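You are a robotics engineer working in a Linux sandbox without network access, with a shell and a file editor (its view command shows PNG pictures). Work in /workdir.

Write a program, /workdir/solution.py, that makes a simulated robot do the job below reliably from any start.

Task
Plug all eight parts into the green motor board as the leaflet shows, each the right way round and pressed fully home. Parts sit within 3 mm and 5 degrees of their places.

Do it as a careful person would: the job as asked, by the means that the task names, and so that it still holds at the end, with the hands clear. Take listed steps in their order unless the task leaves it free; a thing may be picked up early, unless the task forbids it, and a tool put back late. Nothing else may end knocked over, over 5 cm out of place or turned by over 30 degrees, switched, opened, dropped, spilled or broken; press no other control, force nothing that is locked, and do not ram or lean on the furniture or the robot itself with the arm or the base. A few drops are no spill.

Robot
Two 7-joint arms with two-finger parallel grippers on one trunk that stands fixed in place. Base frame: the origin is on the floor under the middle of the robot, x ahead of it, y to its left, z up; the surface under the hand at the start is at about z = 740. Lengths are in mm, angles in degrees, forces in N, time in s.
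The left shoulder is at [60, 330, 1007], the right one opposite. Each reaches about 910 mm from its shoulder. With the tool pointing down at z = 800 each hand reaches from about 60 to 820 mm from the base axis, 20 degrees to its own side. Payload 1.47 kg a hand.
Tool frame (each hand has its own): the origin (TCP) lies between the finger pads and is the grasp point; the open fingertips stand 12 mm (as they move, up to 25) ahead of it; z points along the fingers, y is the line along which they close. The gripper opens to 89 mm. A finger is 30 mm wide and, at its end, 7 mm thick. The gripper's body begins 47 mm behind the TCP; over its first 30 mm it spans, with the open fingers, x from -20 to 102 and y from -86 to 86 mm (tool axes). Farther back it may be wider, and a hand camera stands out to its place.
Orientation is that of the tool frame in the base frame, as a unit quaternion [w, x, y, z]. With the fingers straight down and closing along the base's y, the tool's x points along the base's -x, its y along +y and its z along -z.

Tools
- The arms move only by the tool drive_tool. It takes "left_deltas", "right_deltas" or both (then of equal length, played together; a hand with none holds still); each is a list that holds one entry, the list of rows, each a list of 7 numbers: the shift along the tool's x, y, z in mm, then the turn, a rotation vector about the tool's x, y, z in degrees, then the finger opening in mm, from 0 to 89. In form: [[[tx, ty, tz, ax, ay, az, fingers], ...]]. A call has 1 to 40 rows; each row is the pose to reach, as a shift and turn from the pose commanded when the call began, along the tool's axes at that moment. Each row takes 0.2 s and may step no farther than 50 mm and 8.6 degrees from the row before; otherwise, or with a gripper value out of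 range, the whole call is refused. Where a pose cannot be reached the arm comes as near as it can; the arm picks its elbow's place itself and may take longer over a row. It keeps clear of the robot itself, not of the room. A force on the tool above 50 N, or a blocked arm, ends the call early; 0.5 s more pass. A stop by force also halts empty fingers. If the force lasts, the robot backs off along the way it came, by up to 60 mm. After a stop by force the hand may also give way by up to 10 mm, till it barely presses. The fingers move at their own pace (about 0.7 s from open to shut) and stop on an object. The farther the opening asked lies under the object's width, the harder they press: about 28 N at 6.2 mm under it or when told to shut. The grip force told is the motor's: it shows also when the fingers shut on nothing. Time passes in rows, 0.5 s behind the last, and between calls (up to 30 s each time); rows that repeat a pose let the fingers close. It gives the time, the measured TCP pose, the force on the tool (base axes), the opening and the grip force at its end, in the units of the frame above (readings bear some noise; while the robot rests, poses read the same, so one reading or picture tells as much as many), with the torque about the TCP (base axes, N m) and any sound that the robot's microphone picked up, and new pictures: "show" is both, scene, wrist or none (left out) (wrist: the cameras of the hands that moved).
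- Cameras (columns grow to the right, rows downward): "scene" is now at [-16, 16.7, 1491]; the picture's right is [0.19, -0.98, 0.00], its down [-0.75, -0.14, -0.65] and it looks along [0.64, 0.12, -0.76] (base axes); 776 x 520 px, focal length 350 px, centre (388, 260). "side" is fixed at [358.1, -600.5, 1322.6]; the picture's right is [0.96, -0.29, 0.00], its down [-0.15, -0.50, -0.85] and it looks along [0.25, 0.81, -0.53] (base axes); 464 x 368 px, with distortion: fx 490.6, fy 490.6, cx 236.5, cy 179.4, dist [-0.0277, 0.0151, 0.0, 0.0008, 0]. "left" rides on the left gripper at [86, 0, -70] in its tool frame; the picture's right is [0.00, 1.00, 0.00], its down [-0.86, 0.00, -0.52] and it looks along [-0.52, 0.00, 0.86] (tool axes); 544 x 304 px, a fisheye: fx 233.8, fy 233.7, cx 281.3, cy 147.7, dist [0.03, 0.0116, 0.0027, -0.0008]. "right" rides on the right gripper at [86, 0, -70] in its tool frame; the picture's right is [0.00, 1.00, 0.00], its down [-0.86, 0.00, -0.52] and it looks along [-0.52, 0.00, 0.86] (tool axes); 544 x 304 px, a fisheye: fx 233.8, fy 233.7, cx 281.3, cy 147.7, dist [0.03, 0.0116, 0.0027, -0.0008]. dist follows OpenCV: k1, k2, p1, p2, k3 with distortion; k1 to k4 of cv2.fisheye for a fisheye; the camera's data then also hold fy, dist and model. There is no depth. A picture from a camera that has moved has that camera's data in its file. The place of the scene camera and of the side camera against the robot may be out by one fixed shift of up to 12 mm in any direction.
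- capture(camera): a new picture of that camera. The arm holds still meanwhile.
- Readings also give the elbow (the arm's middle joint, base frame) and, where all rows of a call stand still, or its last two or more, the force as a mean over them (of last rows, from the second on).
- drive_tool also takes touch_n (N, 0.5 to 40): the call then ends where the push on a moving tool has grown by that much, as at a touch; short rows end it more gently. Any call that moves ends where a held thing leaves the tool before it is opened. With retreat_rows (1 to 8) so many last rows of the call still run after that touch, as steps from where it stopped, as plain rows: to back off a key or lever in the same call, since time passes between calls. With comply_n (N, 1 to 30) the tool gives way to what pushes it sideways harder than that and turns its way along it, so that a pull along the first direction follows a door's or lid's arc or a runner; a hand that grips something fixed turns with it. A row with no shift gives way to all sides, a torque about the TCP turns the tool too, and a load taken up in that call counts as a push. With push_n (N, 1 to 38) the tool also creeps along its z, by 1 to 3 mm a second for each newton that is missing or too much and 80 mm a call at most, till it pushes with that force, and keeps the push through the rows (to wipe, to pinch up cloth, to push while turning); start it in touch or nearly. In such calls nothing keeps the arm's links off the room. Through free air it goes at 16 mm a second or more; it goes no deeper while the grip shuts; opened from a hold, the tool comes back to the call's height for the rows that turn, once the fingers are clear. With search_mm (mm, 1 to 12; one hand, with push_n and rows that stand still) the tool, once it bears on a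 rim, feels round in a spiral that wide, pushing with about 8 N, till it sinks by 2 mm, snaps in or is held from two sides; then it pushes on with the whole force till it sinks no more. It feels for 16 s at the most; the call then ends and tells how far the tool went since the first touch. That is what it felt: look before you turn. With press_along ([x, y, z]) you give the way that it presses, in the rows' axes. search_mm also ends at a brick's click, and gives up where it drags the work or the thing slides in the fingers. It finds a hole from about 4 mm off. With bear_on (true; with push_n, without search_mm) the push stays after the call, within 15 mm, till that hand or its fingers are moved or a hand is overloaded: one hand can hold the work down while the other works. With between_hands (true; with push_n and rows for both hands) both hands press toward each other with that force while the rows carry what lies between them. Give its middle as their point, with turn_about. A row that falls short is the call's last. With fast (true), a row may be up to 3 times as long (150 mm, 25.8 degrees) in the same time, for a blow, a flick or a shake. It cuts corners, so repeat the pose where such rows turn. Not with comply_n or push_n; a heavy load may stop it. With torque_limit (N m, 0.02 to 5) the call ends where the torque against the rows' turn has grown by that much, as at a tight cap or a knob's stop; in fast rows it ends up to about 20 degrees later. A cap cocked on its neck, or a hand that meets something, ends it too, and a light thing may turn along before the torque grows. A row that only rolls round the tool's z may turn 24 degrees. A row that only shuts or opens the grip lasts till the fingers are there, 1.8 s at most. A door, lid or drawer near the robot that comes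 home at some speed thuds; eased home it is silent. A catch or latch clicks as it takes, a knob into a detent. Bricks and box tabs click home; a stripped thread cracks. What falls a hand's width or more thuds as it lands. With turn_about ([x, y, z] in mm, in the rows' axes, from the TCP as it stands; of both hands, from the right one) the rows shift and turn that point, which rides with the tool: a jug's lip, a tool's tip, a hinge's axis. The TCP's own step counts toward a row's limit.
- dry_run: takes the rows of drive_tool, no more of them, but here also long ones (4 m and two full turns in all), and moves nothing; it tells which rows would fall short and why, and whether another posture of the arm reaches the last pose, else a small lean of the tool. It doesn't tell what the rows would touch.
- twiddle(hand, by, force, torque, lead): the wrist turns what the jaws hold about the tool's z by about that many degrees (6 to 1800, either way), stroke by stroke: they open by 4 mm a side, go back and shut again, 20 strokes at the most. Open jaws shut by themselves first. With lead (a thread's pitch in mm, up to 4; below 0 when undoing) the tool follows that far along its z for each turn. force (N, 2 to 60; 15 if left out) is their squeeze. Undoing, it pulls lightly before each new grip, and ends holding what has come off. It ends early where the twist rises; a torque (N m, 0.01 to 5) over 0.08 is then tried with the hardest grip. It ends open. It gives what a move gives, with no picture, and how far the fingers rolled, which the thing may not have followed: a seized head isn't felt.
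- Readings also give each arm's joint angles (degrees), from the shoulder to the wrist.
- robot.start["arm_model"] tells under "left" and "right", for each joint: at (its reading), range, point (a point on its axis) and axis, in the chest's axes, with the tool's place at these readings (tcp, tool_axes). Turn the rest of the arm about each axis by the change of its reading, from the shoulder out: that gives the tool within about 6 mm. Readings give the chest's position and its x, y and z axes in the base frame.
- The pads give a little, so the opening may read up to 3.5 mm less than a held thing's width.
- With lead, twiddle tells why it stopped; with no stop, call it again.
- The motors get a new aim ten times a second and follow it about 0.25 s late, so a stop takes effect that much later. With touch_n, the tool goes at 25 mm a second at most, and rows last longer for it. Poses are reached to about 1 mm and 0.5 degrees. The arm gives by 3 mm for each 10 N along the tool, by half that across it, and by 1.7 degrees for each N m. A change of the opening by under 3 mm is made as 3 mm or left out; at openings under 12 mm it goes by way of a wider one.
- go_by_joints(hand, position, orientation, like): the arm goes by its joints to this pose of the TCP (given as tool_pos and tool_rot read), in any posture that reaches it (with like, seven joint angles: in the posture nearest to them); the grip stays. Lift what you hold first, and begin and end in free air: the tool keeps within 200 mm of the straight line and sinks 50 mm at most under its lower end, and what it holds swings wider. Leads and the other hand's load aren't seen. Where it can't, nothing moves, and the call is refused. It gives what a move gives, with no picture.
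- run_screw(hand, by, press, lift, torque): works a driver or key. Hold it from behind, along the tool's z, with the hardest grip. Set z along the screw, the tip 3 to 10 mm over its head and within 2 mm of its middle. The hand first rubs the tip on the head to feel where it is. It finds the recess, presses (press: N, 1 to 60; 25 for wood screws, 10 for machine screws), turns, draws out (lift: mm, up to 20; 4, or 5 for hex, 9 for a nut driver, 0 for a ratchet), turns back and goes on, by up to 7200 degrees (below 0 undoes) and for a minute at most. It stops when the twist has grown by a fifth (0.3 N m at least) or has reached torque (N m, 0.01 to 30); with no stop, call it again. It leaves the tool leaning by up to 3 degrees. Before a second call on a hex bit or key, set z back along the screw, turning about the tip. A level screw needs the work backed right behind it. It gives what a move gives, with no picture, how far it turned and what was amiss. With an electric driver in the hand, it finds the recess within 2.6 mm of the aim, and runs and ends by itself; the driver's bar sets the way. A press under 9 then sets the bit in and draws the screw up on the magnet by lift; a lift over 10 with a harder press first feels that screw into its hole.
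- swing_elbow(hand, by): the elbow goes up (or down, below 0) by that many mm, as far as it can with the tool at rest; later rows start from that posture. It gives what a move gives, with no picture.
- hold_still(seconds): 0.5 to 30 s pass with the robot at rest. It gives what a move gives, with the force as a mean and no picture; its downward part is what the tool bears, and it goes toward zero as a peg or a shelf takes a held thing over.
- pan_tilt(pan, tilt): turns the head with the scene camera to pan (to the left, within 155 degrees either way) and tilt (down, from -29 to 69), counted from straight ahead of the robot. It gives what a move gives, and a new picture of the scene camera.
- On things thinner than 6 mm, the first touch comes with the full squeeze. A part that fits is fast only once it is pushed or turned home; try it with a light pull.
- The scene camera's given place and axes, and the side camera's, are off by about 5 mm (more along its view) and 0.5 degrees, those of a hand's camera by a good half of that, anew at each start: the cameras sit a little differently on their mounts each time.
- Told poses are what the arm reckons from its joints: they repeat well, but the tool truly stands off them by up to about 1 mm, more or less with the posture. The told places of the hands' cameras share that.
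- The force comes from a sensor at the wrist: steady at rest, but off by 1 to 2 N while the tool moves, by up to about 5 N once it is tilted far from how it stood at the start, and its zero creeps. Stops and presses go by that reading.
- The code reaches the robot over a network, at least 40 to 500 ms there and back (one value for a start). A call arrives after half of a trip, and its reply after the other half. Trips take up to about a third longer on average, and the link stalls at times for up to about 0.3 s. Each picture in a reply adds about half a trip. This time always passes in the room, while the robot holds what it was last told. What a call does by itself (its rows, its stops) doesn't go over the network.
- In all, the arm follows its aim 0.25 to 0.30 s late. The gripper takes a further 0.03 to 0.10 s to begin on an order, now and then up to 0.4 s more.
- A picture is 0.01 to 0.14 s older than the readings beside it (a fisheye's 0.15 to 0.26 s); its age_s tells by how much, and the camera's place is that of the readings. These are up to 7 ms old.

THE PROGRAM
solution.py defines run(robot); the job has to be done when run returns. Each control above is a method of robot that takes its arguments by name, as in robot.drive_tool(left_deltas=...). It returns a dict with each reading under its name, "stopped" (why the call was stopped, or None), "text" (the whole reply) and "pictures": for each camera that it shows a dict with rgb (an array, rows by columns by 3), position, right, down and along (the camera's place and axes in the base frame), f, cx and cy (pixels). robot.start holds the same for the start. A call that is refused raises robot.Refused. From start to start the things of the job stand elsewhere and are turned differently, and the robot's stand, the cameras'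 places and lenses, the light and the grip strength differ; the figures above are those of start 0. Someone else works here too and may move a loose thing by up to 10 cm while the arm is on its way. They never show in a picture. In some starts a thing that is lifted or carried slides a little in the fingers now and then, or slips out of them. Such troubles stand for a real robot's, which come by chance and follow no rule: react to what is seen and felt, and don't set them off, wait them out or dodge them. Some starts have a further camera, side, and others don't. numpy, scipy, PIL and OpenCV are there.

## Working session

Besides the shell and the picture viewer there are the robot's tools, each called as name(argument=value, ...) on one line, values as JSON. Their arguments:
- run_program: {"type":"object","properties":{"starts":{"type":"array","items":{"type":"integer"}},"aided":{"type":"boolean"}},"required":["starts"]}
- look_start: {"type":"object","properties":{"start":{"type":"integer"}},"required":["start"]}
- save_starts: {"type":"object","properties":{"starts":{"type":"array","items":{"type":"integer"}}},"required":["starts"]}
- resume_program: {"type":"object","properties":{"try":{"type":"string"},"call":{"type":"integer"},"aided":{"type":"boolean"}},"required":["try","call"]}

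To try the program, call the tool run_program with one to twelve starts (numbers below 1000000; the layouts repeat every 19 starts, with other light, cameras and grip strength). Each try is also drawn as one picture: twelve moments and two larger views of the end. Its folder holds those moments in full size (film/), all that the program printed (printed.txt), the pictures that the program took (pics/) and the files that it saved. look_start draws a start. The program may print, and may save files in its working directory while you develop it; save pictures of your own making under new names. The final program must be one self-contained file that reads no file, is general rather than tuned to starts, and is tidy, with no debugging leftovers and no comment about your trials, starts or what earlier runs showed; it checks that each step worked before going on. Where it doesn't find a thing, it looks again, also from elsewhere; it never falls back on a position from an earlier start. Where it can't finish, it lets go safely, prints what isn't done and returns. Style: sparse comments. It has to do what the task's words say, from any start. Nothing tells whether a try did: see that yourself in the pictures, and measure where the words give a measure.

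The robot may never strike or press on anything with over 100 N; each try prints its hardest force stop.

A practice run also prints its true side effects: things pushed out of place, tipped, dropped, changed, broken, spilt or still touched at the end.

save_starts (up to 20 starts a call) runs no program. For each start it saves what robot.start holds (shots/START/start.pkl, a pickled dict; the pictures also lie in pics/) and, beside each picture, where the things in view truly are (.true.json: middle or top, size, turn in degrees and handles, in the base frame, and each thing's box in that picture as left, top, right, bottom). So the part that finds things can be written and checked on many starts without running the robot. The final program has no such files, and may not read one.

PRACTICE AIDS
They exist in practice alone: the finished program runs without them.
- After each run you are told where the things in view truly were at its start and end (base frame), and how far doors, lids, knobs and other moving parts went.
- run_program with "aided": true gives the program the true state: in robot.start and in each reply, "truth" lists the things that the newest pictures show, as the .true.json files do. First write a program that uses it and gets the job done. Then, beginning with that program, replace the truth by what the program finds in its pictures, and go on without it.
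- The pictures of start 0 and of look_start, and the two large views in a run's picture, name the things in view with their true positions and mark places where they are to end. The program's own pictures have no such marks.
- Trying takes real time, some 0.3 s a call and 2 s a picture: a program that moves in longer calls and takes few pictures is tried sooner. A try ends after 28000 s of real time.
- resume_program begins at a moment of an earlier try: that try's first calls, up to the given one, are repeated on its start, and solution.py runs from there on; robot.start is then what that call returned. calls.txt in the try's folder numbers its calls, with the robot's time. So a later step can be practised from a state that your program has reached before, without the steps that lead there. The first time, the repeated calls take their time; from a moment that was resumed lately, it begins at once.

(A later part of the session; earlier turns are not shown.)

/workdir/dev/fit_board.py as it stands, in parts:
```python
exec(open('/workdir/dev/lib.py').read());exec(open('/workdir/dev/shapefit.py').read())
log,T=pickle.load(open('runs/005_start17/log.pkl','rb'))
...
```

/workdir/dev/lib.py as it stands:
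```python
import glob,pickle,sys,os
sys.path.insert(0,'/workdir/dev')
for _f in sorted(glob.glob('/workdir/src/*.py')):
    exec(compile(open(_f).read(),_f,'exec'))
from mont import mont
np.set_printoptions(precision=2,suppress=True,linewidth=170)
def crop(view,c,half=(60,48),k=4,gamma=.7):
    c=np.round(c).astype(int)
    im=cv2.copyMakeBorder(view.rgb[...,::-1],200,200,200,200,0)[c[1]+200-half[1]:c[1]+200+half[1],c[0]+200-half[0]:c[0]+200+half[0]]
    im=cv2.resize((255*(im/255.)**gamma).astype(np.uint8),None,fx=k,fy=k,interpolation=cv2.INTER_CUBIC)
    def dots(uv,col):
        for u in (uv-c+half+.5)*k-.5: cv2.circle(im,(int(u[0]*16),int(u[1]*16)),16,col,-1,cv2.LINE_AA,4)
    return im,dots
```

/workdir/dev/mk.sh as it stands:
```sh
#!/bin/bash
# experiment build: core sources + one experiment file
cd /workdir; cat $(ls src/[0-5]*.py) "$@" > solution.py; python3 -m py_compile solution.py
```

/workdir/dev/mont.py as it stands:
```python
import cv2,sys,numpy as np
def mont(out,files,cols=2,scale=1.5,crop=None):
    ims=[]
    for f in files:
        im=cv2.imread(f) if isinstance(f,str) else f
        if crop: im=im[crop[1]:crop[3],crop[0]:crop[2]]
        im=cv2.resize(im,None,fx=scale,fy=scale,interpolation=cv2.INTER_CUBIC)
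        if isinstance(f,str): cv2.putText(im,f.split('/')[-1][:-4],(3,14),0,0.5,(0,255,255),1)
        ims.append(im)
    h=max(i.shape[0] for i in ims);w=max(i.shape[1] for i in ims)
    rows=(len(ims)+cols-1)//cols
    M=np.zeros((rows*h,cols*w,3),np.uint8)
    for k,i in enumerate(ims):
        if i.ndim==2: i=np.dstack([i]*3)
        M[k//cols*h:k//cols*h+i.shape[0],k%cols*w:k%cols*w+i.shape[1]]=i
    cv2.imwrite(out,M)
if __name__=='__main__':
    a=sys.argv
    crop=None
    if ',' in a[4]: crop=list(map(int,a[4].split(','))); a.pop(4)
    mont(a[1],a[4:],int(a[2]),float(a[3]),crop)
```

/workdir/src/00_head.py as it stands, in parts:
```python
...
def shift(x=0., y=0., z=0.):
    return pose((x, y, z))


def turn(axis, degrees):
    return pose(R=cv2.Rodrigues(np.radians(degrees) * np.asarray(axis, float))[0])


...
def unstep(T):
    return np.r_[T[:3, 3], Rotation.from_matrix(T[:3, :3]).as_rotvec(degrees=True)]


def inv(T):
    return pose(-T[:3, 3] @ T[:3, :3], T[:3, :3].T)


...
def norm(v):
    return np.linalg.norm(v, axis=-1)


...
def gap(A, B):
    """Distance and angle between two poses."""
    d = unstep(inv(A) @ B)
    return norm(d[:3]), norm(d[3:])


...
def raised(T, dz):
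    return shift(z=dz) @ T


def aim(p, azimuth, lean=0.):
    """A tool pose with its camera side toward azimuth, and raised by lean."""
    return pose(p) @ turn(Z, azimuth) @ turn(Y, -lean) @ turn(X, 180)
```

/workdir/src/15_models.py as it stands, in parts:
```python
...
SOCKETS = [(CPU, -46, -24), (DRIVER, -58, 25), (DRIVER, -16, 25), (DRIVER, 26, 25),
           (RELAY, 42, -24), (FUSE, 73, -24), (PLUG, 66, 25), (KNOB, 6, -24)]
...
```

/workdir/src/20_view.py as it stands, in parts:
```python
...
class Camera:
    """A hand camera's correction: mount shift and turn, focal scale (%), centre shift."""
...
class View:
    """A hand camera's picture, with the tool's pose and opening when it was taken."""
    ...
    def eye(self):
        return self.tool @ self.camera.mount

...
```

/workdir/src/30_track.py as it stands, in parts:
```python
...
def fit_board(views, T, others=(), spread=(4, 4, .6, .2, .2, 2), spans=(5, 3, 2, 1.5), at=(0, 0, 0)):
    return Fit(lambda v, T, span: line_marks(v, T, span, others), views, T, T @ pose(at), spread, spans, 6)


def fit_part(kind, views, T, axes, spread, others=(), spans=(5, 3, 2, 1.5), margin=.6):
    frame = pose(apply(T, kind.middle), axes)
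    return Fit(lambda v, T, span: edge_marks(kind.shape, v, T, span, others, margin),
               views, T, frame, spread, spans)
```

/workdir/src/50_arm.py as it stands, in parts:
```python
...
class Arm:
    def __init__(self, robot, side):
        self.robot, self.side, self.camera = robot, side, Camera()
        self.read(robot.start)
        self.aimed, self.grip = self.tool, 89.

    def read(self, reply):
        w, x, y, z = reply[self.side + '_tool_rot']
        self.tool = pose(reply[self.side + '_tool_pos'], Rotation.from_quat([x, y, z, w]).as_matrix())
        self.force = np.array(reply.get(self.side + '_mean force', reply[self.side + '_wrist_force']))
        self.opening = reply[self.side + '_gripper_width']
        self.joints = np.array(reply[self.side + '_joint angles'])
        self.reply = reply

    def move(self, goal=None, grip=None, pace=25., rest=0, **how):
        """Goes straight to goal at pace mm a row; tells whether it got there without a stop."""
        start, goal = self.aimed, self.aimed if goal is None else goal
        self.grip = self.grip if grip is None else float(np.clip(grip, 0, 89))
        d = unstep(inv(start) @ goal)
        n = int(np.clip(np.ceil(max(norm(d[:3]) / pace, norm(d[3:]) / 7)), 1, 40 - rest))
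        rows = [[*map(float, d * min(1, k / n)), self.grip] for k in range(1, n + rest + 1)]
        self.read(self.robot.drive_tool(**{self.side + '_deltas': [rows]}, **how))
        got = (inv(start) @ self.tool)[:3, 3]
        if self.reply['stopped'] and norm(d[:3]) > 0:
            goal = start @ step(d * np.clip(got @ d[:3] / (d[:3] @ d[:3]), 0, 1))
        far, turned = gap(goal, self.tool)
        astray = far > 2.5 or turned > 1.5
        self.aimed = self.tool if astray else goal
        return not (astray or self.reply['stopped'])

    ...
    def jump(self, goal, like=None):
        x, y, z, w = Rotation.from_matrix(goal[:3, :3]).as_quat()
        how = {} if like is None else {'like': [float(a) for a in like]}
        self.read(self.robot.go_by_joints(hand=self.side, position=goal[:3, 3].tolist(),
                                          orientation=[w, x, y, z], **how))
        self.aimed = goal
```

View /workdir/v/a.png

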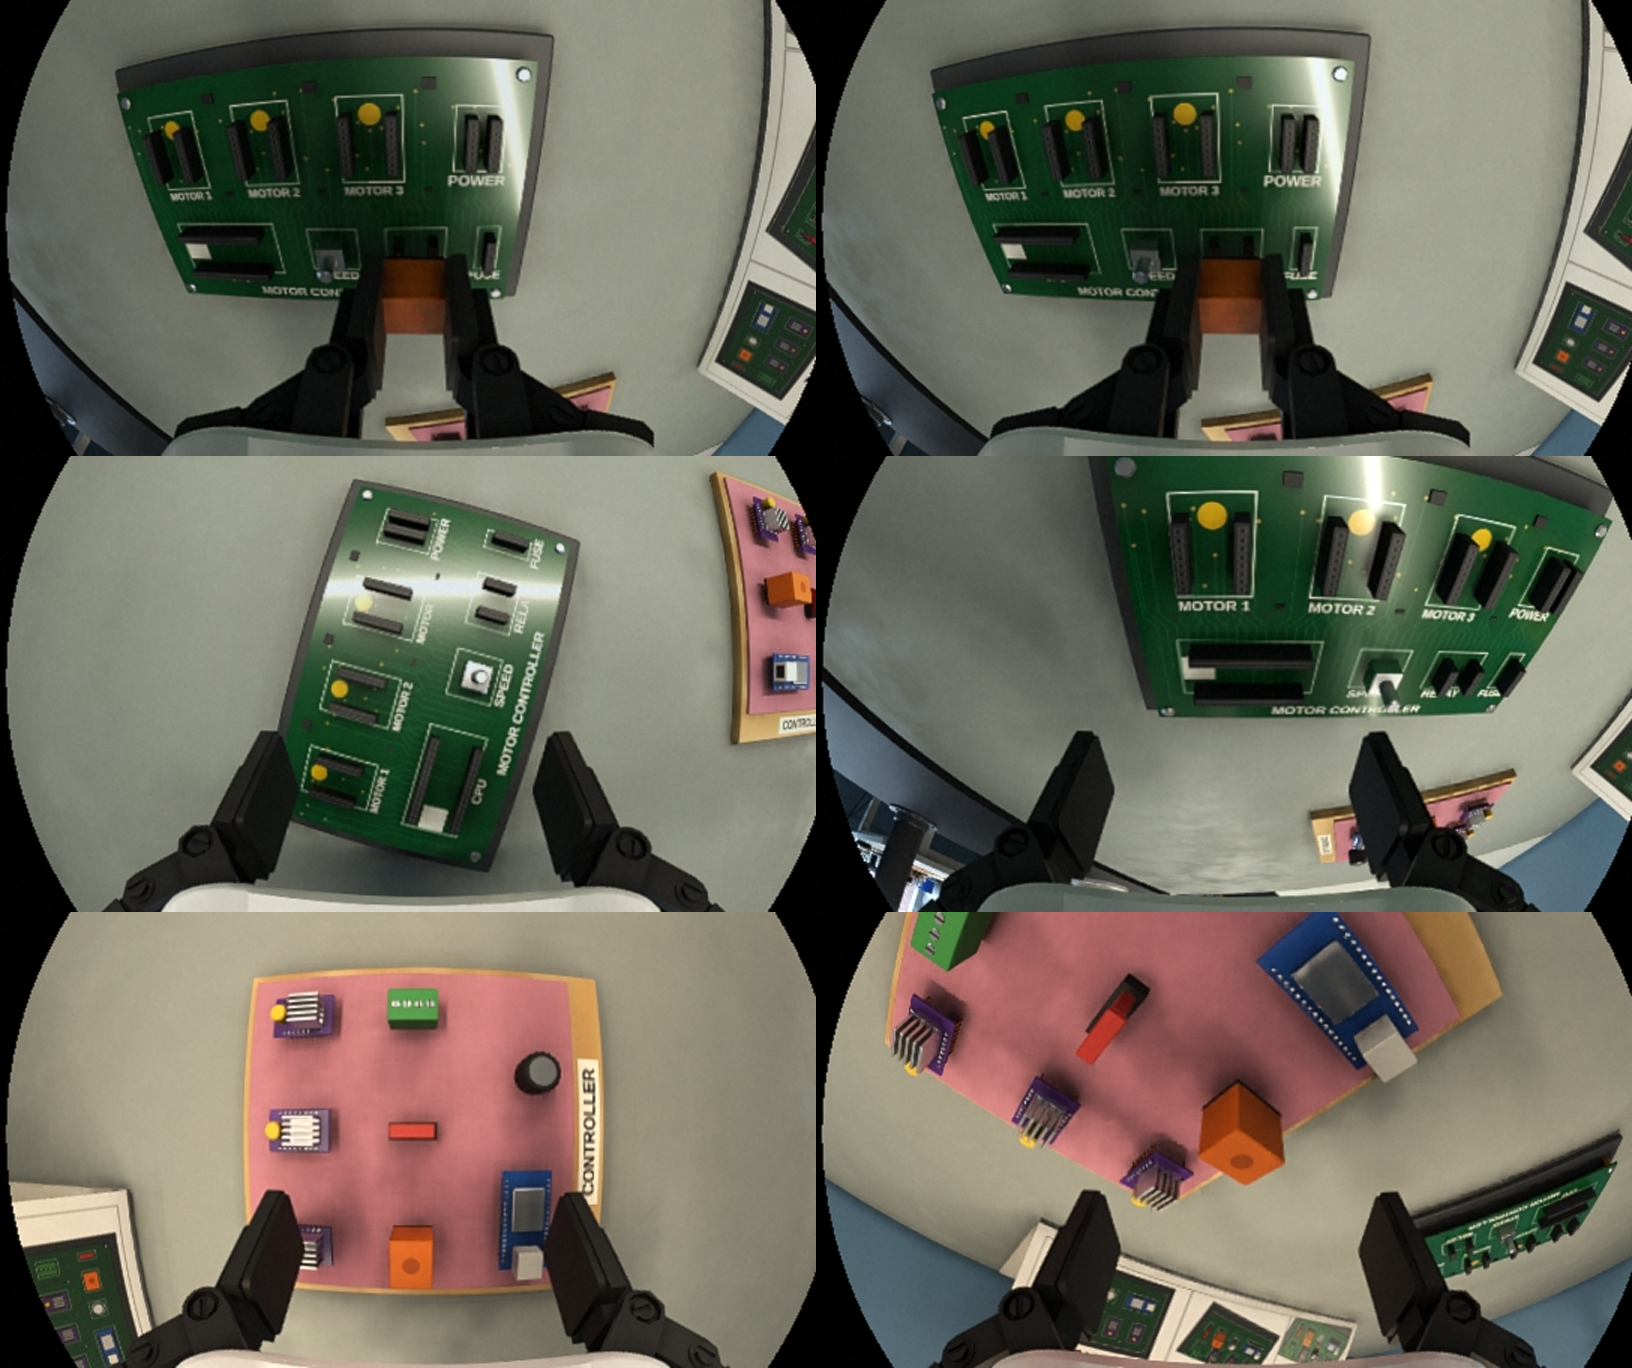

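```bash
cd /workdir; cat > dev/e8.py <<'E'

import pickle
def run(robot):
    np.set_printoptions(precision=1, suppress=True)
    L, Rr = Arm(robot, 'left'), Arm(robot, 'right')
    L.camera = Camera(np.array([2.37, 0.89, -4.86, -0.15, 0.01, -0.02, 0.05, -1.08, -0.6]))
    Rr.move(aim([350, -400, 1000], 180))
    B = shift(542.2, 212.2, 757.8) @ turn(Z, -15.24)
    log = []
    places = [(547, -37), (653, -25), (653, -80), (653, -135), (600, -25), (600, -80), (600, -135), (542, -107)]
    # azimuth of the camera in the part's frame, height of the fingertips, width
    grips = [(0, 6, 24), (90, 6, 20), (90, 6, 20), (90, 13, 13), (90, 14, 22), (0, 10, 19), (0, 10, 22), (90, 4, 18)]
    def truth(name, near):
        c = [t for t in L.reply.get('truth', []) if t['name'] == name]
        if not c: return None
        t = min(c, key=lambda t: norm(np.array(t['centre'][:2]) - near[:2]))
        b = [t for t in L.reply['truth'] if t['name'] == 'motor board']
        return t['centre'], t['yaw'], t['tilt'], t['foot_top_z'], b and (b[0]['centre'], b[0]['yaw'])
    def look(tag):
        v = L.look(); log.append((tag, v.data, v.tool, v.opening, L.reply.get('truth')))
        return v
    for n, ((kind, sx, sy), xy, (az, tip, w)) in enumerate(zip(SOCKETS, places, grips)):
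      try:
        print('==', kind.name)
        P = shift(*xy, 752) @ turn(Z, -90)
        G = aim([0, -4 if w == 13 else 0, tip + 24.7], az)
        L.jump(raised(P @ G, 70), [25, 20, -10, 120, 0, 50, 0])
        L.move(raised(P @ G, 35), w + 14, rest=3)
        v = look((n, 'pre')); f = fit_part(kind, [v], P, np.eye(3), (3, 3, .5, .2, .2, 3)); print(f.moved, round(f.support, 2)); P = f.pose
        L.move(P @ G, pace=10)
        look((n, 'around'))
        L.move(grip=0, rest=4)
        print('grip', L.opening)
        look((n, 'shut'))
        H = inv(L.tool) @ P
        L.move(raised(L.aimed, 60), pace=10)
        S = B @ shift(sx, sy, kind.rim)
        L.jump(raised(S @ inv(H), 50), [0, 20, 0, 120, 0, 50, 0])
        look((n, 'high'))
        L.move(raised(S @ inv(H), 7), pace=10)
        def measure(tag):
            v = look((n, tag))
            fp = fit_part(kind, [v], v.tool @ H, v.tool[:3, :3], (1, .5, .3, .5, 3, .5), margin=-.3)
            fb = fit_board([v], B, [(kind.prisms, fp.pose)], spread=(3, 3, .3, .2, .2, 2), at=(sx, sy, 0))
            rel = unstep(inv(fb.pose @ shift(sx, sy, kind.rim)) @ fp.pose)
            print('  ', tag, 'rel', rel, 'hand', fp.moved[[0, 1, 2, 4]], round(fp.support, 2), fb.count, L.force)
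            return fb.pose, inv(v.tool) @ fp.pose
        for k in range(2):
            B, H2 = measure('over')
            S = B @ shift(sx, sy, kind.rim)
            L.move(raised(S @ inv(H2), 6))
        z0 = (S @ inv(H2))[2, 3]
        L.move(raised(S @ inv(H2), -14), pace=.7, touch_n=3)
        print('   touch', round(L.tool[2, 3] - z0, 1), L.force, L.reply['stopped'])
        measure('touch'); print('   ', truth(kind.name, S[:3, 3]))
        for push in (8, 16, 24, 32, 38):
            L.move(rest=6, push_n=push, bear_on=True)
            snd = [l for l in L.reply['text'].split('\n') if 'sound' in l or 'click' in l]
            print('   push', push, round(L.tool[2, 3] - z0, 1), L.force, L.reply['stopped'], snd)
            L.aimed = L.tool
        if n == 0: print(L.reply['text'][:900]); print([k for k in L.reply if 'right' not in k])
        L.move(grip=w + 12, rest=3)
        L.move(raised(L.aimed, 25), pace=8)
        look((n, 'done')); print('   ', truth(kind.name, S[:3, 3]), 'socket', S[:3, 3])
        L.move(raised(L.aimed, 40))
      except Exception as e:
        print('ERR', repr(e)[:300]); L.move(grip=50); L.move(raised(L.aimed, 60))
    pickle.dump(log, open('log.pkl', 'wb'))
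E
dev/mk.sh dev/e8.py
```

```text
(no output)
```

run_program(starts=[17], aided=true)

```text
start 17: the program ran to its end; ended at 252 s after 163 calls; force stops 2, the hardest at 58 N; side effects: none; picture: runs/009_start17/film.png
truly, at the start (base frame, mm): motor board middle [543.0, 213.0, 759.0], turned -15.0 degrees; processor module middle [547.0, -37.0, 762.0], turned -90.0 degrees; motor driver middle [653.0, -25.0, 763.0], turned -90.0 degrees; motor driver middle [653.0, -80.0, 763.0], turned -90.0 degrees; motor driver middle [653.0, -135.0, 763.0], turned -90.0 degrees; relay middle [600.0, -25.0, 767.0], turned -90.0 degrees; fuse middle [600.0, -80.0, 762.0], turned -90.0 degrees; terminal plug middle [600.0, -135.0, 762.0], turned -90.0 degrees; speed knob middle [542.0, -107.0, 760.0], turned 17.0 degrees; module board middle [595.0, -80.0, 749.0], turned -90.0 degrees
truly, at the end (base frame, mm): motor board middle [543.0, 212.0, 759.0], turned -15.0 degrees; processor module middle [412.0, 233.0, 747.0], turned -159.0 degrees; motor driver middle [493.0, 251.0, 771.0], turned -15.0 degrees; motor driver middle [653.0, -80.0, 763.0], turned -90.0 degrees; motor driver middle [653.0, -135.0, 763.0], turned -90.0 degrees; relay middle [579.0, 178.0, 776.0], turned -15.0 degrees; fuse middle [608.0, 170.0, 770.0], turned -15.0 degrees; terminal plug middle [613.0, 220.0, 771.0], turned -16.0 degrees; speed knob middle [543.0, 188.0, 775.0], turned 93.0 degrees; module board middle [595.0, -80.0, 749.0], turned -90.0 degrees; controller leaflet middle [872.0, 172.0, 873.0], turned -88.0 degrees
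anded pose now lies on the row's line, as far along as the tool got
   touch rel [-0.3  0.2 -2.2 -0.4  0.3  0.1] hand [-0.2  0.2 -0.1  4.1] 0.57 85 [-0.1 -0.2  0.5]
    ([608.0, 170.0, 776.0], -15.0, 6, [766.0, 786.0], ([543.0, 213.0, 759.0], -15.0))
   push 8 -3.6 [-3.8  0.9  7.3] None []
   push 16 -8.2 [-6.5  1.2 13.4] None []
   push 24 -8.9 [-10.2   2.3  23.3] None []
   push 32 -12.6 [-11.    2.7  29.7] None []
   push 38 -18.2 [-11.4   2.6  35.2] None []
    ([607.0, 171.0, 770.0], -15.0, 0, [760.0, 780.0], ([543.0, 212.0, 759.0], -15.0)) socket [606.6 169.7 767.2]
== terminal plug
[-0.9  0.1  0.5 -0.3  0.  -0. ] 1.0
grip 21.9
   over rel [-1.3  0.2  6.7  0.3 -2.1  0.6] hand [-0.7  0.2  0.7  1.4] 0.79 138 [-0.5 -0.2 -0.1]
   over rel [ 0.9 -0.1  6.2  0.3 -1.4  0.2] hand [-0.   0.2  0.3  2.5] 0.68 140 [-0.6  0.  -0.1]
   touch -0.8 [-0.3 -0.5  0.2] stopped in row 13 (left hand): the force on the tool changed by as much as was asked; the commanded pose now lies on the row's line, as far along as the tool got
   touch rel [-0.9 -0.4 -1.2  0.3  0.3 -0.8] hand [-0.4  0.2  0.7  2. ] 0.66 130 [-0.3 -0.3 -0.1]
    ([613.0, 219.0, 777.0], -16.0, 3, [766.0, 788.0], ([543.0, 212.0, 759.0], -15.0))
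   push 8 -2.2 [-4.2  0.5  7.3] None []
   push 16 -4.2 [-8.4  1.5 14.6] None []
   push 24 -6.9 [-11.9   2.4  22.3] None []
   push 32 -6.9 [-17.1   3.6  32. ] None []
   push 38 -18.3 [-11.9   2.1  31.3] None []
    ([613.0, 220.0, 771.0], -16.0, 0, [760.0, 781.0], ([543.0, 212.0, 759.0], -15.0)) socket [612.8 218.3 767.3]
== speed knob
[-1.5 -0.8  0.6  0.  -0.  -1.5] 0.94
grip 18.0
   over rel [ 0.7 -0.1  7.9  0.4 -0.3  0.3] hand [-0.4  0.3  0.1  0.5] 0.91 285 [-0.6 -0.2  0.2]
   over rel [-0.3 -0.5  5.8  0.3  0.1 -0.2] hand [-0.4  0.3  0.1  0.5] 0.88 267 [-0.6 -0.2  0.1]
   touch -1.3 [-0.5 -0.4  0.1] stopped in row 14 (left hand): the force on the tool changed by as much as was asked; the commanded pose now lies on the row's line, as far along as the tool got
   touch rel [ 0.1 -0.9 -1.2 -0.5 -0.1 -0.2] hand [-0.5  0.3  0.2  0.3] 0.85 293 [-0.6 -0.4  0.2]
    ([543.0, 188.0, 785.0], 93.0, 1, [776.0, 794.0], ([543.0, 212.0, 759.0], -15.0))
   push 8 -1.3 [-4.2  0.1  8.1] None []
   push 16 -11.3 [-5.8  0.1 11.4] None []
   push 24 -12.1 [-11.2   0.6  22.9] None []
   push 32 -23.2 [-12.5   0.9  25.9] None []
   push 38 -23.3 [-16.9   1.   37.5] None []
    ([543.0, 188.0, 775.0], 93.0, 0, [766.0, 783.0], ([543.0, 212.0, 759.0], -15.0)) socket [541.8 186.4 777.3]
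```

```bash
cd /workdir; sed 's/stopped in row.*got//' runs/009_start17/printed.txt | head -90
```

```text
== processor module
[-0.2 -0.7  0.3 -0.  -0.4  0.3] 0.9
grip 24.0
   over rel [ 0.4 -0.2  6.9 -0.7  0.2 -0.2] hand [ 0.7  0.4 -0.6 -0.4] 0.73 250 [-0.1 -0.1 -0.1]
   over rel [ 0.7 -0.   6.   0.3 -0.4 -0.3] hand [ 0.9  0.4 -0.8 -0.2] 0.8 251 [-0.2 -0.1 -0.1]
   touch 0.9 [0.  0.  0.8] 
   touch rel [ 0.4 -0.1  0.9 -0.3 -0.3 -0.4] hand [ 1.1  0.5 -1.1  0.4] 0.75 235 [-0.  -0.   0.6]
    ([492.0, 202.0, 777.0], -15.0, 0, [767.0, 788.0], ([543.0, 213.0, 759.0], -15.0))
   push 8 -0.5 [-1.9 -0.3  6.7] None []
   push 16 -0.6 [-6.2  0.8 15.5] None []
   push 24 -0.7 [-10.3   2.   22.9] None []
   push 32 -4.7 [-14.4   2.9  29.6] None []
   push 38 -5.9 [-17.1   4.1  37. ] None []
clock: 38.2
left_tool_pos: [491.5, 200.8, 791.1]
left_tool_rot: [-0.004, 0.991, -0.135, 0.001]
left_wrist_force: [-17.4, 4.2, 38.0]
left_mean force: [-17.06, 4.13, 37.04]
left_still pressing with: 38
left_moment: [0.05, 0.39, 0.07]
left_gripper_width: 24.0
left_grasp_force: 28.0
left_joint angles: [8.3, 13.8, 8.4, 132.6, -4.5, 33.7, 4.7]
left_elbow: [178.0, 304.9, 1279.0]
right_tool_pos: [348.6, -399.9, 999.9]
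right_tool_rot: [0.001, 0.0, 1.0, 0.0]
right_wrist_force: [-0.3, -0.2, 0.2]
right_mean force: [-0.25, -0.02, 0.2]
right_moment: [0.04, -0.03, 0.01]
right_gripper_width: 88.7
right_grasp_force: 0.1
right_joint angles: [55.4, -60.9, -46.7, 139.7, -39.5, 90.9, -152.6]
right_elbow: [-43.9, -547.9, 1181.1]
left joints allow a turn about the tool's z of: [220.0, -220.0]
chest position: [-0.9, -0.1, 1007.0]
chest axes: [[1.0, 0.0, 0.001], [0.0, 1.0, 0.0002], [-0.001, -0.0002, 1.0]]
head p
['stopped', 'text', 'clock', 'left_tool_pos', 'left_tool_rot', 'left_wrist_force', 'left_mean force', 'left_still pressing with', 'left_moment', 'left_gripper_width', 'left_grasp_force', 'left_joint angles', 'left_elbow', "left joints allow a turn about the tool's z of", 'chest position', 'chest axes', 'head pan, tilt', 'truth', 'pictures']
    ([491.0, 201.0, 774.0], -15.0, 7, [760.0, 787.0], ([542.0, 213.0, 759.0], -15.0)) socket [491.6 200.8 766.9]
== motor driver
[ 0.1 -1.   1.9  0.1 -0.2  0.2] 0.88
grip 20.1
   over rel [ 0.   0.9  6.7  1.1  1.2 -0.8] hand [-0.4  0.1  0.4  0.9] 0.68 176 [-0.1  0.  -0. ]
   over rel [-0.3 -0.2  6.3 -1.1  0.5  0.4] hand [-0.3  0.1  0.1 -0. ] 0.7 181 [-0.2 -0.2  0.1]
   touch 1.4 [-0.5 -0.3  0.1] 
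   touch rel [-0.6 -0.4  1.4 -2.3  0.3 -0.4] hand [-0.4  0.  -0.1 -2.1] 0.64 166 [-0.2 -0.2 -0. ]
    ([492.0, 251.0, 778.0], -14.0, 1, [766.0, 790.0], ([542.0, 213.0, 759.0], -15.0))
   push 8 -0.1 [-3.6 -0.   7.5] None []
   push 16 -1.7 [-6.5  0.3 14.9] None []
   push 24 -5.4 [-9.3  1.2 21.4] None []
   push 32 -5.8 [-13.2   1.1  30.6] None []
   push 38 -6.1 [-16.1   1.3  37.1] None []
    ([493.0, 252.0, 771.0], -15.0, 0, [760.0, 783.0], ([542.0, 213.0, 759.0], -15.0)) socket [492.4 250.6 766.6]
== motor driver
ERR Refused('it found no way there; nothing moved')
== motor driver
ERR Refused('it found no way there; nothing moved')
== relay
[-1.  -1.   0.9 -0.   0.7 -0.7] 0.95
grip 21.9
   over rel [ 0.4  0.1  5.9 -0.7  0.1  0.1] hand [ 0.3  0.   1.5 -0.4] 0.91 304 [-0.  -0.3 -0.1]
   over rel [ 0.4 -0.4  5.6  0.2 -0.7  0.1] hand [ 0.3 -0.1  1.5 -0.4] 0.86 288 [-0.3 -0.1 -0.5]
   touch 0.7 [ 0.1 -0.5  0.6] 
   touch rel [-0.3 -0.5  0.6  0.3 -0.  -0.1] hand [ 0.3 -0.1  1.6 -0.4] 0.88 302 [-0.1 -0.5  0.5]
    ([577.0, 178.0, 781.0], -15.0, 1, [766.0, 796.0], ([542.0, 213.0, 759.0], -15.0))
   push 8 -0.5 [-3.4 -0.3  6.9] None []
   push 16 -2.1 [-7.2  0.4 14.5] None []
   push 24 -5.4 [-10.7   0.9  21.9] None []
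   push 32 -5.6 [-15.1   1.5  31.1] None []
   push 38 -5.9 [-18.4   1.5  37.4] None []
    ([577.0, 179.0, 775.0], -15.0, 0, [760.0, 790.0], ([542.0, 213.0, 759.0], -15.0)) socket [575.8 177.3 766.8]
== fuse
[-0.9  0.3 -0.2 -0.1  0.  -0.1] 0.9
grip 18.9
   over rel [-0.2 -0.5  6.1  0.3 -6.2  0.1] hand [-0.7 -0.1  0.4  5.8] 0.72 101 [-0.3 -0.1  0.2]
   over rel [-0.5  0.   6.3 -0.6  2.4 -0.5] hand [-0.6 -0.1  0.5  4.4] 0.89 94 [ 0.  -0.4  0.2]
   touch -2.3 [-0.1 -0.3  0.6] 
   touch rel [-0.3  0.2 -2.2 -0.4  0.3  0.1] hand [-0.2  0.2 -0.1  4.1] 0.57 85 [-0.1 -0.2  0.5]
    ([608.0, 170.0, 776.0], -15.0, 6, [766.0, 786.0], ([543.0, 213.0, 759.0], -15.0))
   push 8 -3.6 [-3.8  0.9  7.3] None []
   push 16 -8.2 [-6.5  1.2 13.4] None []
   push 24 -8.9 [-10.2   2.3  23.3] None []
   push 32 -12.6 [-11.    2.7  29.7] None []
   push 38 -18.2 [-11.4   2.6  35.2] None []
    ([607.0, 171.0, 770.0], -15.0, 0, [760.0, 780.0], ([543.0, 212.0, 759.0], -15.0)) socket [606.6 169.7 767.2]
== terminal plug
[-0.9  0.1  0.5 -0.3  0.  -0. ] 1.0
grip 21.9
   over rel [-1.3  0.2  6.7  0.3 -2.1  0.6] hand [-0.7  0.2  0.7  1.4] 0.79 138 [-0.5 -0.2 -0.1]
   over rel [ 0.9 -0.1  6.2  0.3 -1.4  0.2] hand [-0.   0.2  0.3  2.5] 0.68 140 [-0.6  0.  -0.1]
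```

View /workdir/runs/009_start17/film.png

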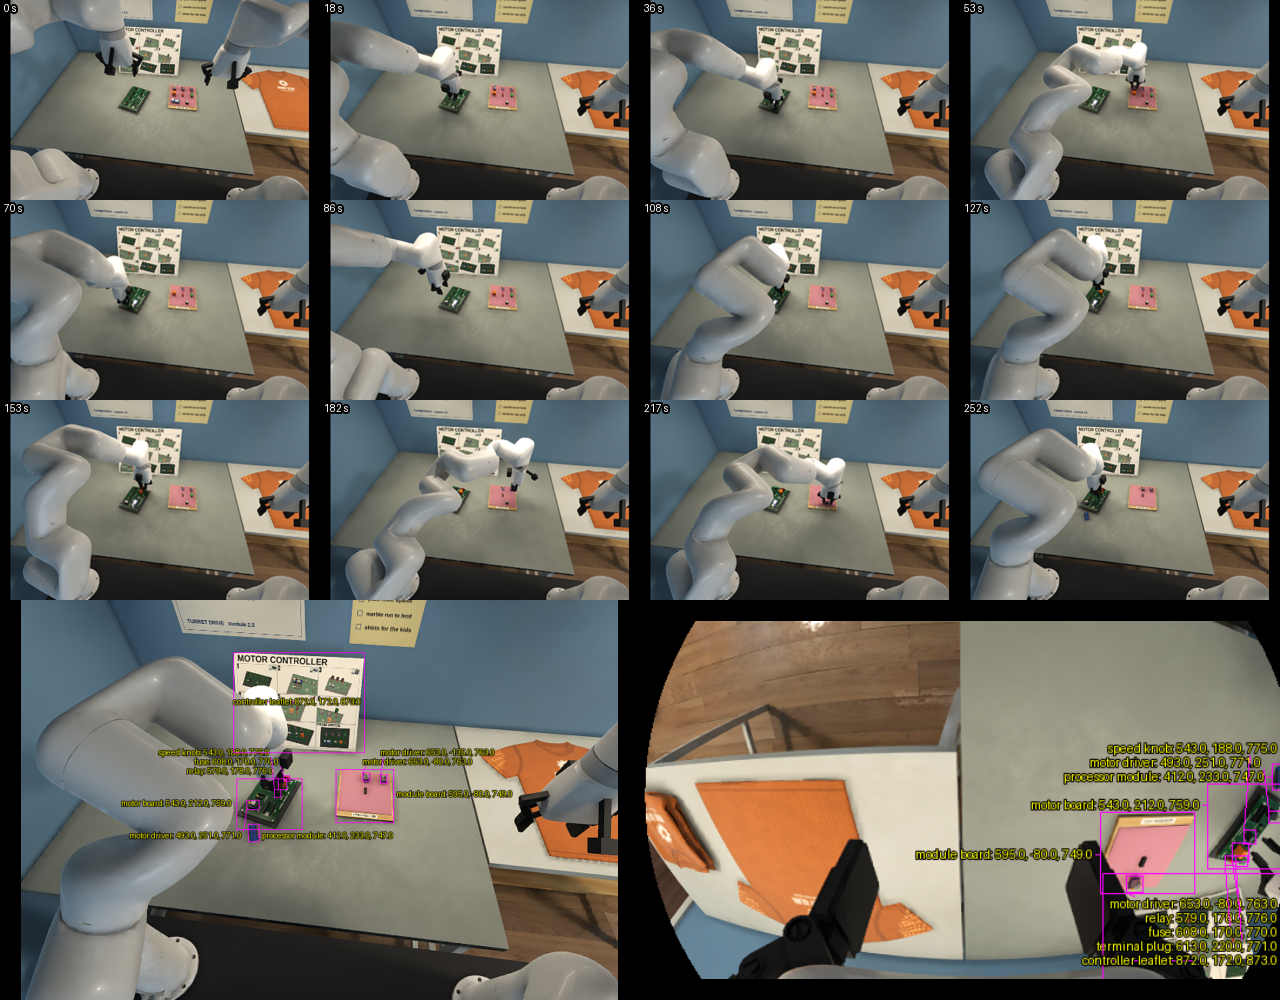

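```bash
cd /workdir; export OMP_NUM_THREADS=1 OPENBLAS_NUM_THREADS=1; cat > dev/t.py <<'E'
exec(open('dev/lib.py').read())
log=pickle.load(open('runs/009_start17/log.pkl','rb'))
ims=[]
for tag,d,tool,op,tr in log:
    c=[(t['centre'],t['yaw'],t['tilt']) for t in tr if t['name'].startswith('proc')]
    print(tag,tool[:3,3],op,c)
    if tag[0]<2:
        v=View(d,tool,op,Camera())
        im,_=crop(v,(281,190),(90,75),2.4,.6); cv2.putText(im,str(tag),(3,14),0,.5,(0,255,255)); ims.append(im)
mont('v/a.png',ims,4,1)
E
python3 dev/t.py | head -24; grep -n -i stop runs/009_start17/calls.txt | head; sed -n 15,60p runs/009_start17/calls.txt | tr '\n' ';'
```

```text
(0, 'pre') [547.5 -37.1 817.8] 37.6 [([547.0, -37.0, 762.0], -90.0, 0)]
(0, 'around') [546.4 -37.7 783.3] 37.6 [([547.0, -37.0, 762.0], -90.0, 0)]
(0, 'shut') [546.4 -37.8 783.3] 24.0 [([547.0, -37.0, 763.0], -90.0, 0)]
(0, 'high') [491.3 201.2 847.7] 24.0 [([492.0, 202.0, 827.0], -15.0, 0)]
(0, 'over') [491.6 200.9 804.2] 24.0 [([492.0, 202.0, 784.0], -15.0, 0)]
(0, 'over') [491.4 200.6 803. ] 24.0 [([492.0, 202.0, 783.0], -15.0, 0)]
(0, 'touch') [490.9 200.8 798. ] 24.0 [([492.0, 202.0, 777.0], -15.0, 0)]
(0, 'done') [490.3 195.  799.4] 36.0 [([491.0, 201.0, 774.0], -15.0, 7)]
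(1, 'pre') [653.2 -24.8 818.2] 32.8 [([491.0, 201.0, 774.0], -15.0, 7)]
(1, 'around') [653.2 -26.  784.6] 32.8 [([491.0, 201.0, 774.0], -15.0, 7)]
(1, 'shut') [653.2 -26.  784.6] 20.1 [([491.0, 201.0, 774.0], -15.0, 7)]
(1, 'high') [493.  251.3 848. ] 20.1 [([491.0, 201.0, 774.0], -15.0, 7)]
(1, 'over') [492.9 251.2 804.6] 20.1 [([491.0, 201.0, 774.0], -15.0, 7)]
(1, 'over') [492.  251.5 803.7] 20.1 [([491.0, 201.0, 774.0], -15.0, 7)]
(1, 'touch') [491.5 251.1 798.8] 20.1 [([491.0, 201.0, 774.0], -15.0, 8)]
(1, 'done') [492.5 251.4 801.9] 32.0 [([491.0, 201.0, 774.0], -15.0, 10)]
(4, 'pre') [599.7 -25.  826.1] 36.0 [([491.0, 201.0, 774.0], -15.0, 10)]
(4, 'around') [598.8 -25.9 791.8] 36.0 [([491.0, 201.0, 774.0], -15.0, 10)]
(4, 'shut') [598.8 -25.9 791.8] 21.9 [([491.0, 201.0, 774.0], -15.0, 10)]
(4, 'high') [576.2 176.8 855.7] 21.9 [([491.0, 201.0, 774.0], -15.0, 10)]
(4, 'over') [576.1 176.7 812.9] 21.9 [([491.0, 201.0, 774.0], -15.0, 10)]
(4, 'over') [575.5 175.8 812.8] 21.9 [([491.0, 201.0, 774.0], -15.0, 10)]
(4, 'touch') [575.4 176.2 807.9] 21.9 [([491.0, 201.0, 774.0], -15.0, 10)]
(4, 'done') [575.3 177.  808.3] 34.0 [([491.0, 201.0, 774.0], -15.0, 11)]
15 23.2 s drive_tool;16 24.2 s drive_tool;17 27.0 s drive_tool;18 28.1 s drive_tool;19 30.1 s drive_tool;20 32.2 s drive_tool;21 34.2 s drive_tool;22 36.2 s drive_tool;23 38.2 s drive_tool;24 39.2 s drive_tool;25 40.3 s drive_tool;26 41.4 s drive_tool;27 42.4 s drive_tool;28 44.7 s go_by_joints;29 46.3 s drive_tool;30 47.4 s drive_tool;31 48.8 s drive_tool;32 49.9 s drive_tool;33 51.7 s drive_tool;34 52.8 s drive_tool;35 54.8 s drive_tool;36 57.3 s go_by_joints;37 58.3 s drive_tool;38 60.0 s drive_tool;39 61.0 s drive_tool;40 61.9 s drive_tool;41 62.9 s drive_tool;42 63.8 s drive_tool;43 66.5 s drive_tool;44 67.5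 s drive_tool;45 69.6 s drive_tool;46 71.7 s drive_tool;47 73.7 s drive_tool;48 75.7 s drive_tool;49 77.7 s drive_tool;50 79.3 s drive_tool;51 80.8 s drive_tool;52 81.8 s drive_tool;53 82.9 s drive_tool;54 84.0 s drive_tool;55 85.2 s drive_tool;56 86.1 s drive_tool;57 87.5 s drive_tool;58 89.6 s go_by_joints;59 91.2 s drive_tool;60 92.2 s drive_tool;
```

View /workdir/v/a.png

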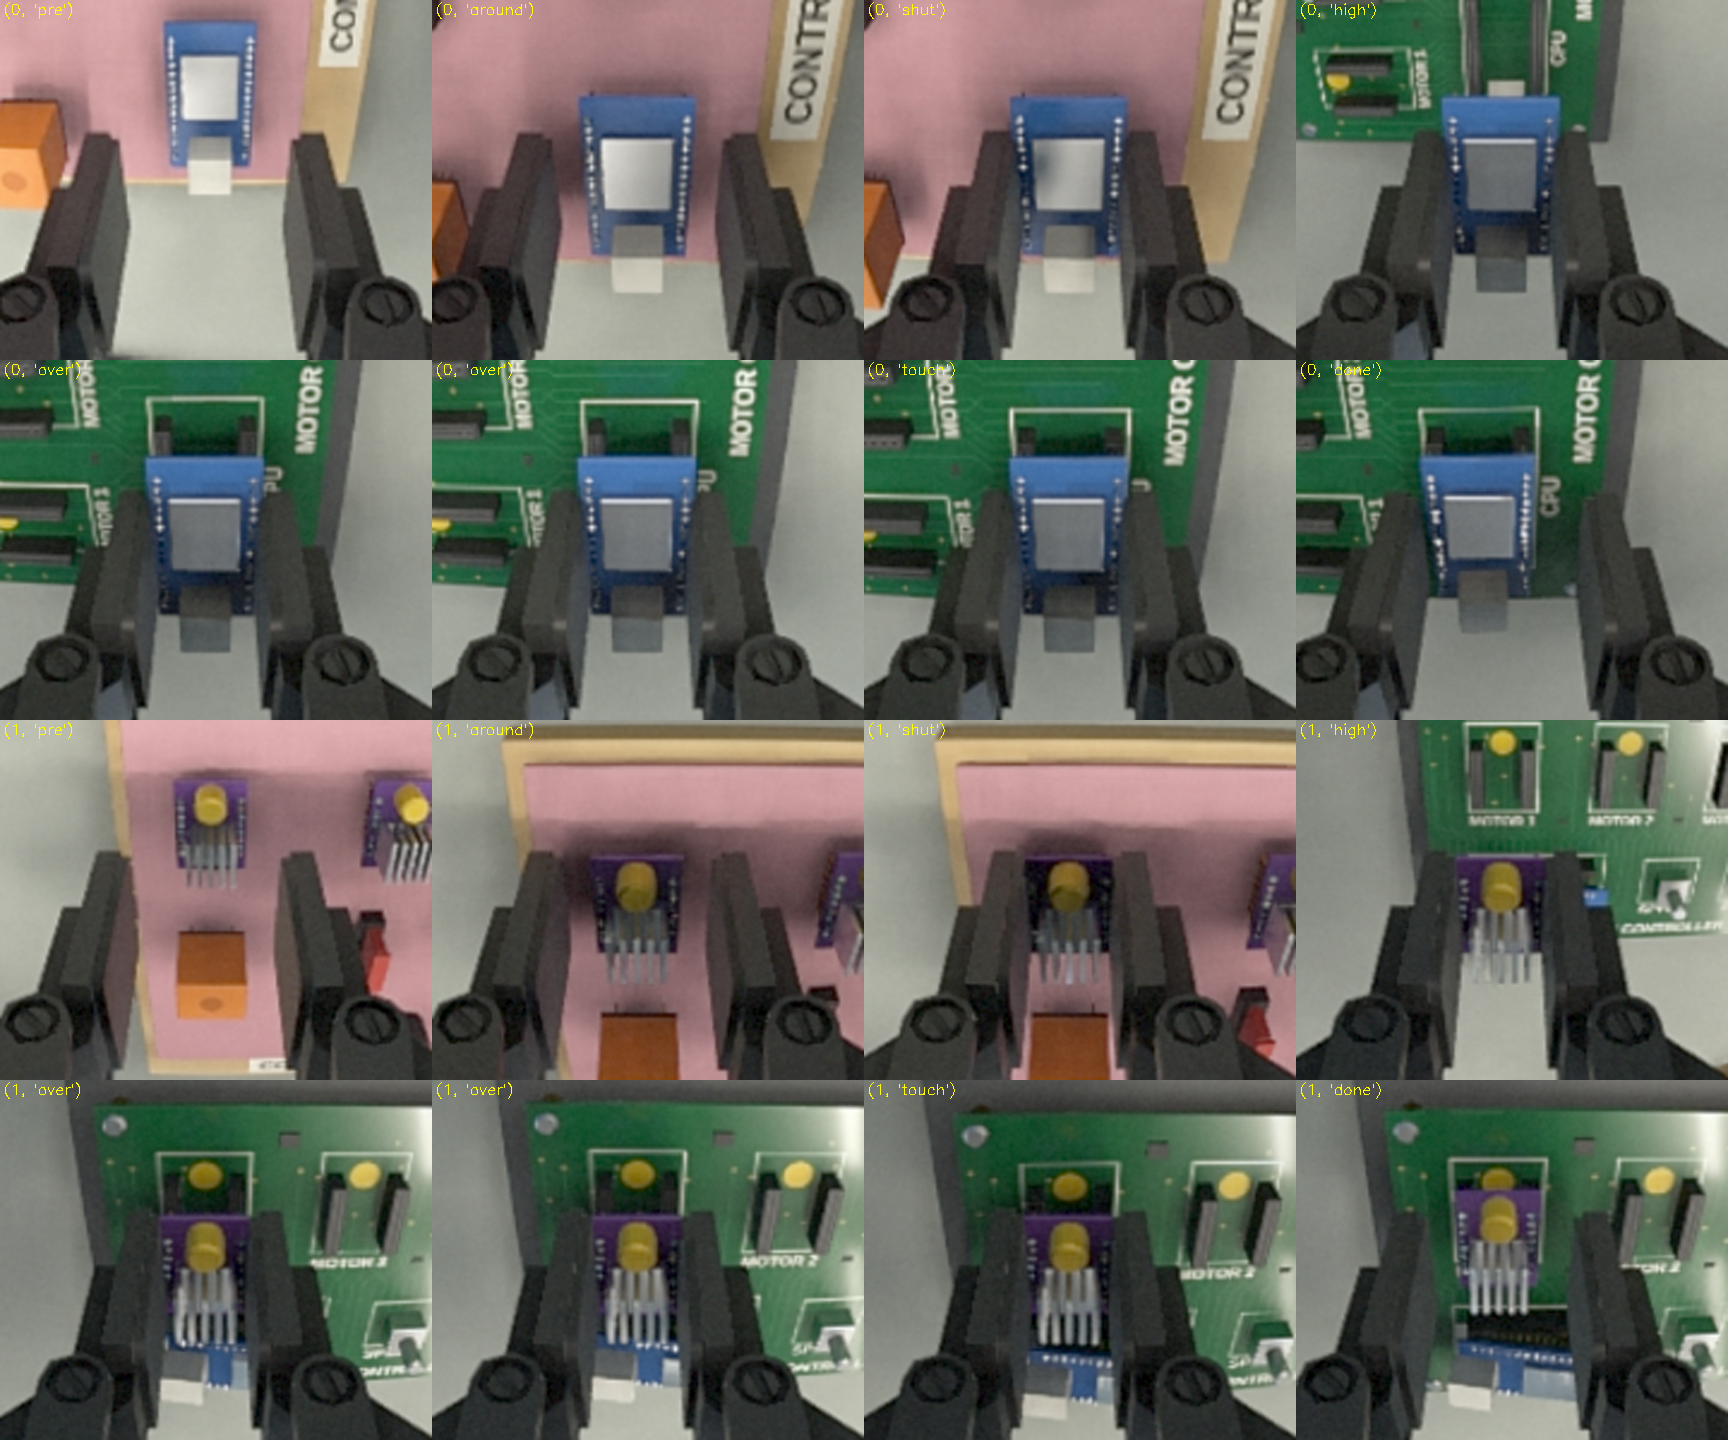

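```bash
cd /workdir; python3 - <<'E'
s=open('src/50_arm.py').read()
a=s.index('    def move('); b=s.index('    def look(')
s=s[:a]+'''    def move(self, goal=None, grip=None, pace=25., rest=0, **how):
        """Goes straight to goal at pace mm a row; tells whether it got there without a stop."""
        goal = self.tool if goal is None else goal
        self.grip = self.grip if grip is None else float(np.clip(grip, 0, 89))
        d = unstep(inv(self.tool) @ goal)
        n = int(np.clip(np.ceil(max(norm(d[:3]) / pace, norm(d[3:]) / 7)), 1, 40 - rest))
        rows = [[*map(float, d * min(1, k / n)), self.grip] for k in range(1, n + rest + 1)]
        self.read(self.robot.drive_tool(**{self.side + '_deltas': [rows]}, **how))
        far, turned = gap(goal, self.tool)
        return not self.reply['stopped'] and far < 3 and turned < 2

'''+s[b:]
s=s.replace("self.aimed, self.grip = self.tool, 89.","self.grip = 89.").replace("        self.aimed = goal\n","")
open('src/50_arm.py','w').write(s)
E
cat > dev/e9.py <<'E'

import pickle
def run(robot):
    np.set_printoptions(precision=1, suppress=True)
    L, Rr = Arm(robot, 'left'), Arm(robot, 'right')
    L.camera = Camera(np.array([2.37, 0.89, -4.86, -0.15, 0.01, -0.02, 0.05, -1.08, -0.6]))
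    Rr.move(aim([350, -400, 1000], 180))
    B = shift(542.2, 212.2, 757.8) @ turn(Z, -15.24)
    log = []
    places = [(547, -37), (653, -25), (653, -80), (653, -135), (600, -25), (600, -80), (600, -135), (542, -107)]
    grips = [(0, 6, 24), (90, 6, 20), (90, 6, 20), (90, 13, 13), (90, 14, 22), (0, 10, 19), (0, 10, 22), (90, 4, 18)]
    def truth(name, near):
        c = [t for t in L.reply.get('truth', []) if t['name'] == name]
        if not c: return None
        t = min(c, key=lambda t: norm(np.array(t['centre'][:2]) - near[:2]))
        return t['yaw'], t['tilt'], t['foot_top_z']
    def look(tag):
        v = L.look(); log.append((tag, v.data, v.tool, v.opening, L.reply.get('truth')))
        return v
    for n, ((kind, sx, sy), xy, (az, tip, w)) in enumerate(zip(SOCKETS, places, grips)):
      if n in (2, 3, 4): continue
      try:
        print('==', kind.name)
        P = shift(*xy, 752) @ turn(Z, -90)
        G = aim([0, 0, tip + 24.7], az)
        L.jump(raised(P @ G, 70), [25, 20, -10, 120, 0, 50, 0])
        L.move(raised(P @ G, 35), w + 14, rest=3)
        v = look((n, 'pre')); f = fit_part(kind, [v], P, np.eye(3), (3, 3, .05, .05, .05, 3)); P = f.pose
        L.move(raised(P @ G, 3), pace=10)
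        L.move(P @ G)
        L.move(grip=0, rest=4)
        H = inv(L.tool) @ P; H[1, 3] = 0
        L.move(raised(L.tool, 60), pace=10)
        S = B @ shift(sx, sy, kind.rim)
        L.jump(raised(S @ inv(H), 50), [0, 20, 0, 120, 0, 50, 0])
        L.move(raised(S @ inv(H), 6), pace=10)
        def measure(tag):
            v = look((n, tag))
            fp = fit_part(kind, [v], v.tool @ H, v.tool[:3, :3], (1, .5, .1, .1, .3, .3), margin=-.3)
            fb = fit_board([v], B, [(kind.prisms, fp.pose)], spread=(3, 3, .05, .05, .05, 2), at=(sx, sy, 0))
            rel = unstep(inv(fb.pose @ shift(sx, sy, kind.rim)) @ fp.pose)
            return fb.pose, inv(v.tool) @ fp.pose, rel
        for dx, dy in [(0, 0)] + [(x, 0) for x in (-1, 1, -1.7, 1.7, -2.5, 2.5)] + [(0, y) for y in (-1, 1, -1.7, 1.7, -2.5, 2.5)] + [(0, 0)]:
            B, H2, rel = measure('over')
            S = B @ shift(sx, sy, kind.rim)
            L.move(S @ shift(dx, dy, 3.5) @ inv(H2))
            L.move(S @ shift(dx, dy, 2.5) @ inv(H2))
            rel0 = measure('aimed')[2]
            T0 = L.tool
            L.move(raised(L.tool, -14), pace=.8, touch_n=7)
            d = (L.tool[:3, 3] - T0[:3, 3]) @ B[:3, :3]
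            B2, _, rel = measure('down')
            print(f'{dx:4} {dy:4}', rel0[:3], 'moved', d, 'rel', rel[:3], 'F', L.force @ B[:3, :3], 'board', (inv(B) @ B2 @ shift(sx, sy))[:2, 3] - (sx, sy), truth(kind.name, S[:3, 3]))
            if (dx, dy) != (0, 0) or tag_first(n): L.move(raised(L.tool, 6 - rel[2]), pace=3)
        z0 = L.tool[2, 3]
        for push, comply in ((12, None), (12, 2), (30, 2), (38, 2)):
            try: L.move(rest=8, push_n=push, **({'comply_n': comply} if comply else {}))
            except robot.Refused as e: print('refused', e); L.move(rest=8, push_n=push)
            print('   push', push, comply, round(L.tool[2, 3] - z0, 1), L.force, L.reply['left_wrist_force'], L.reply['stopped'], [k for k in L.reply if 'sound' in k or 'hear' in k])
            if n == 0 and push == 30: print(L.reply['text'][:350], '...', L.reply['text'][-300:])
            L.move(rest=1); print('       then', round(L.tool[2, 3] - z0, 1), L.force)
        L.move(grip=w + 12, rest=3)
        L.move(raised(L.tool, 25), pace=8)
        look((n, 'done')); print('   ', truth(kind.name, S[:3, 3]))
        L.move(raised(L.tool, 40))
      except Exception as e:
        print('ERR', repr(e)[:300]); L.move(grip=50); L.move(raised(L.tool, 60))
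    pickle.dump(log, open('log.pkl', 'wb'))
seen = set()
def tag_first(n):
    first = n not in seen; seen.add(n); return first
E
dev/mk.sh dev/e9.py
```

```text
(no output)
```

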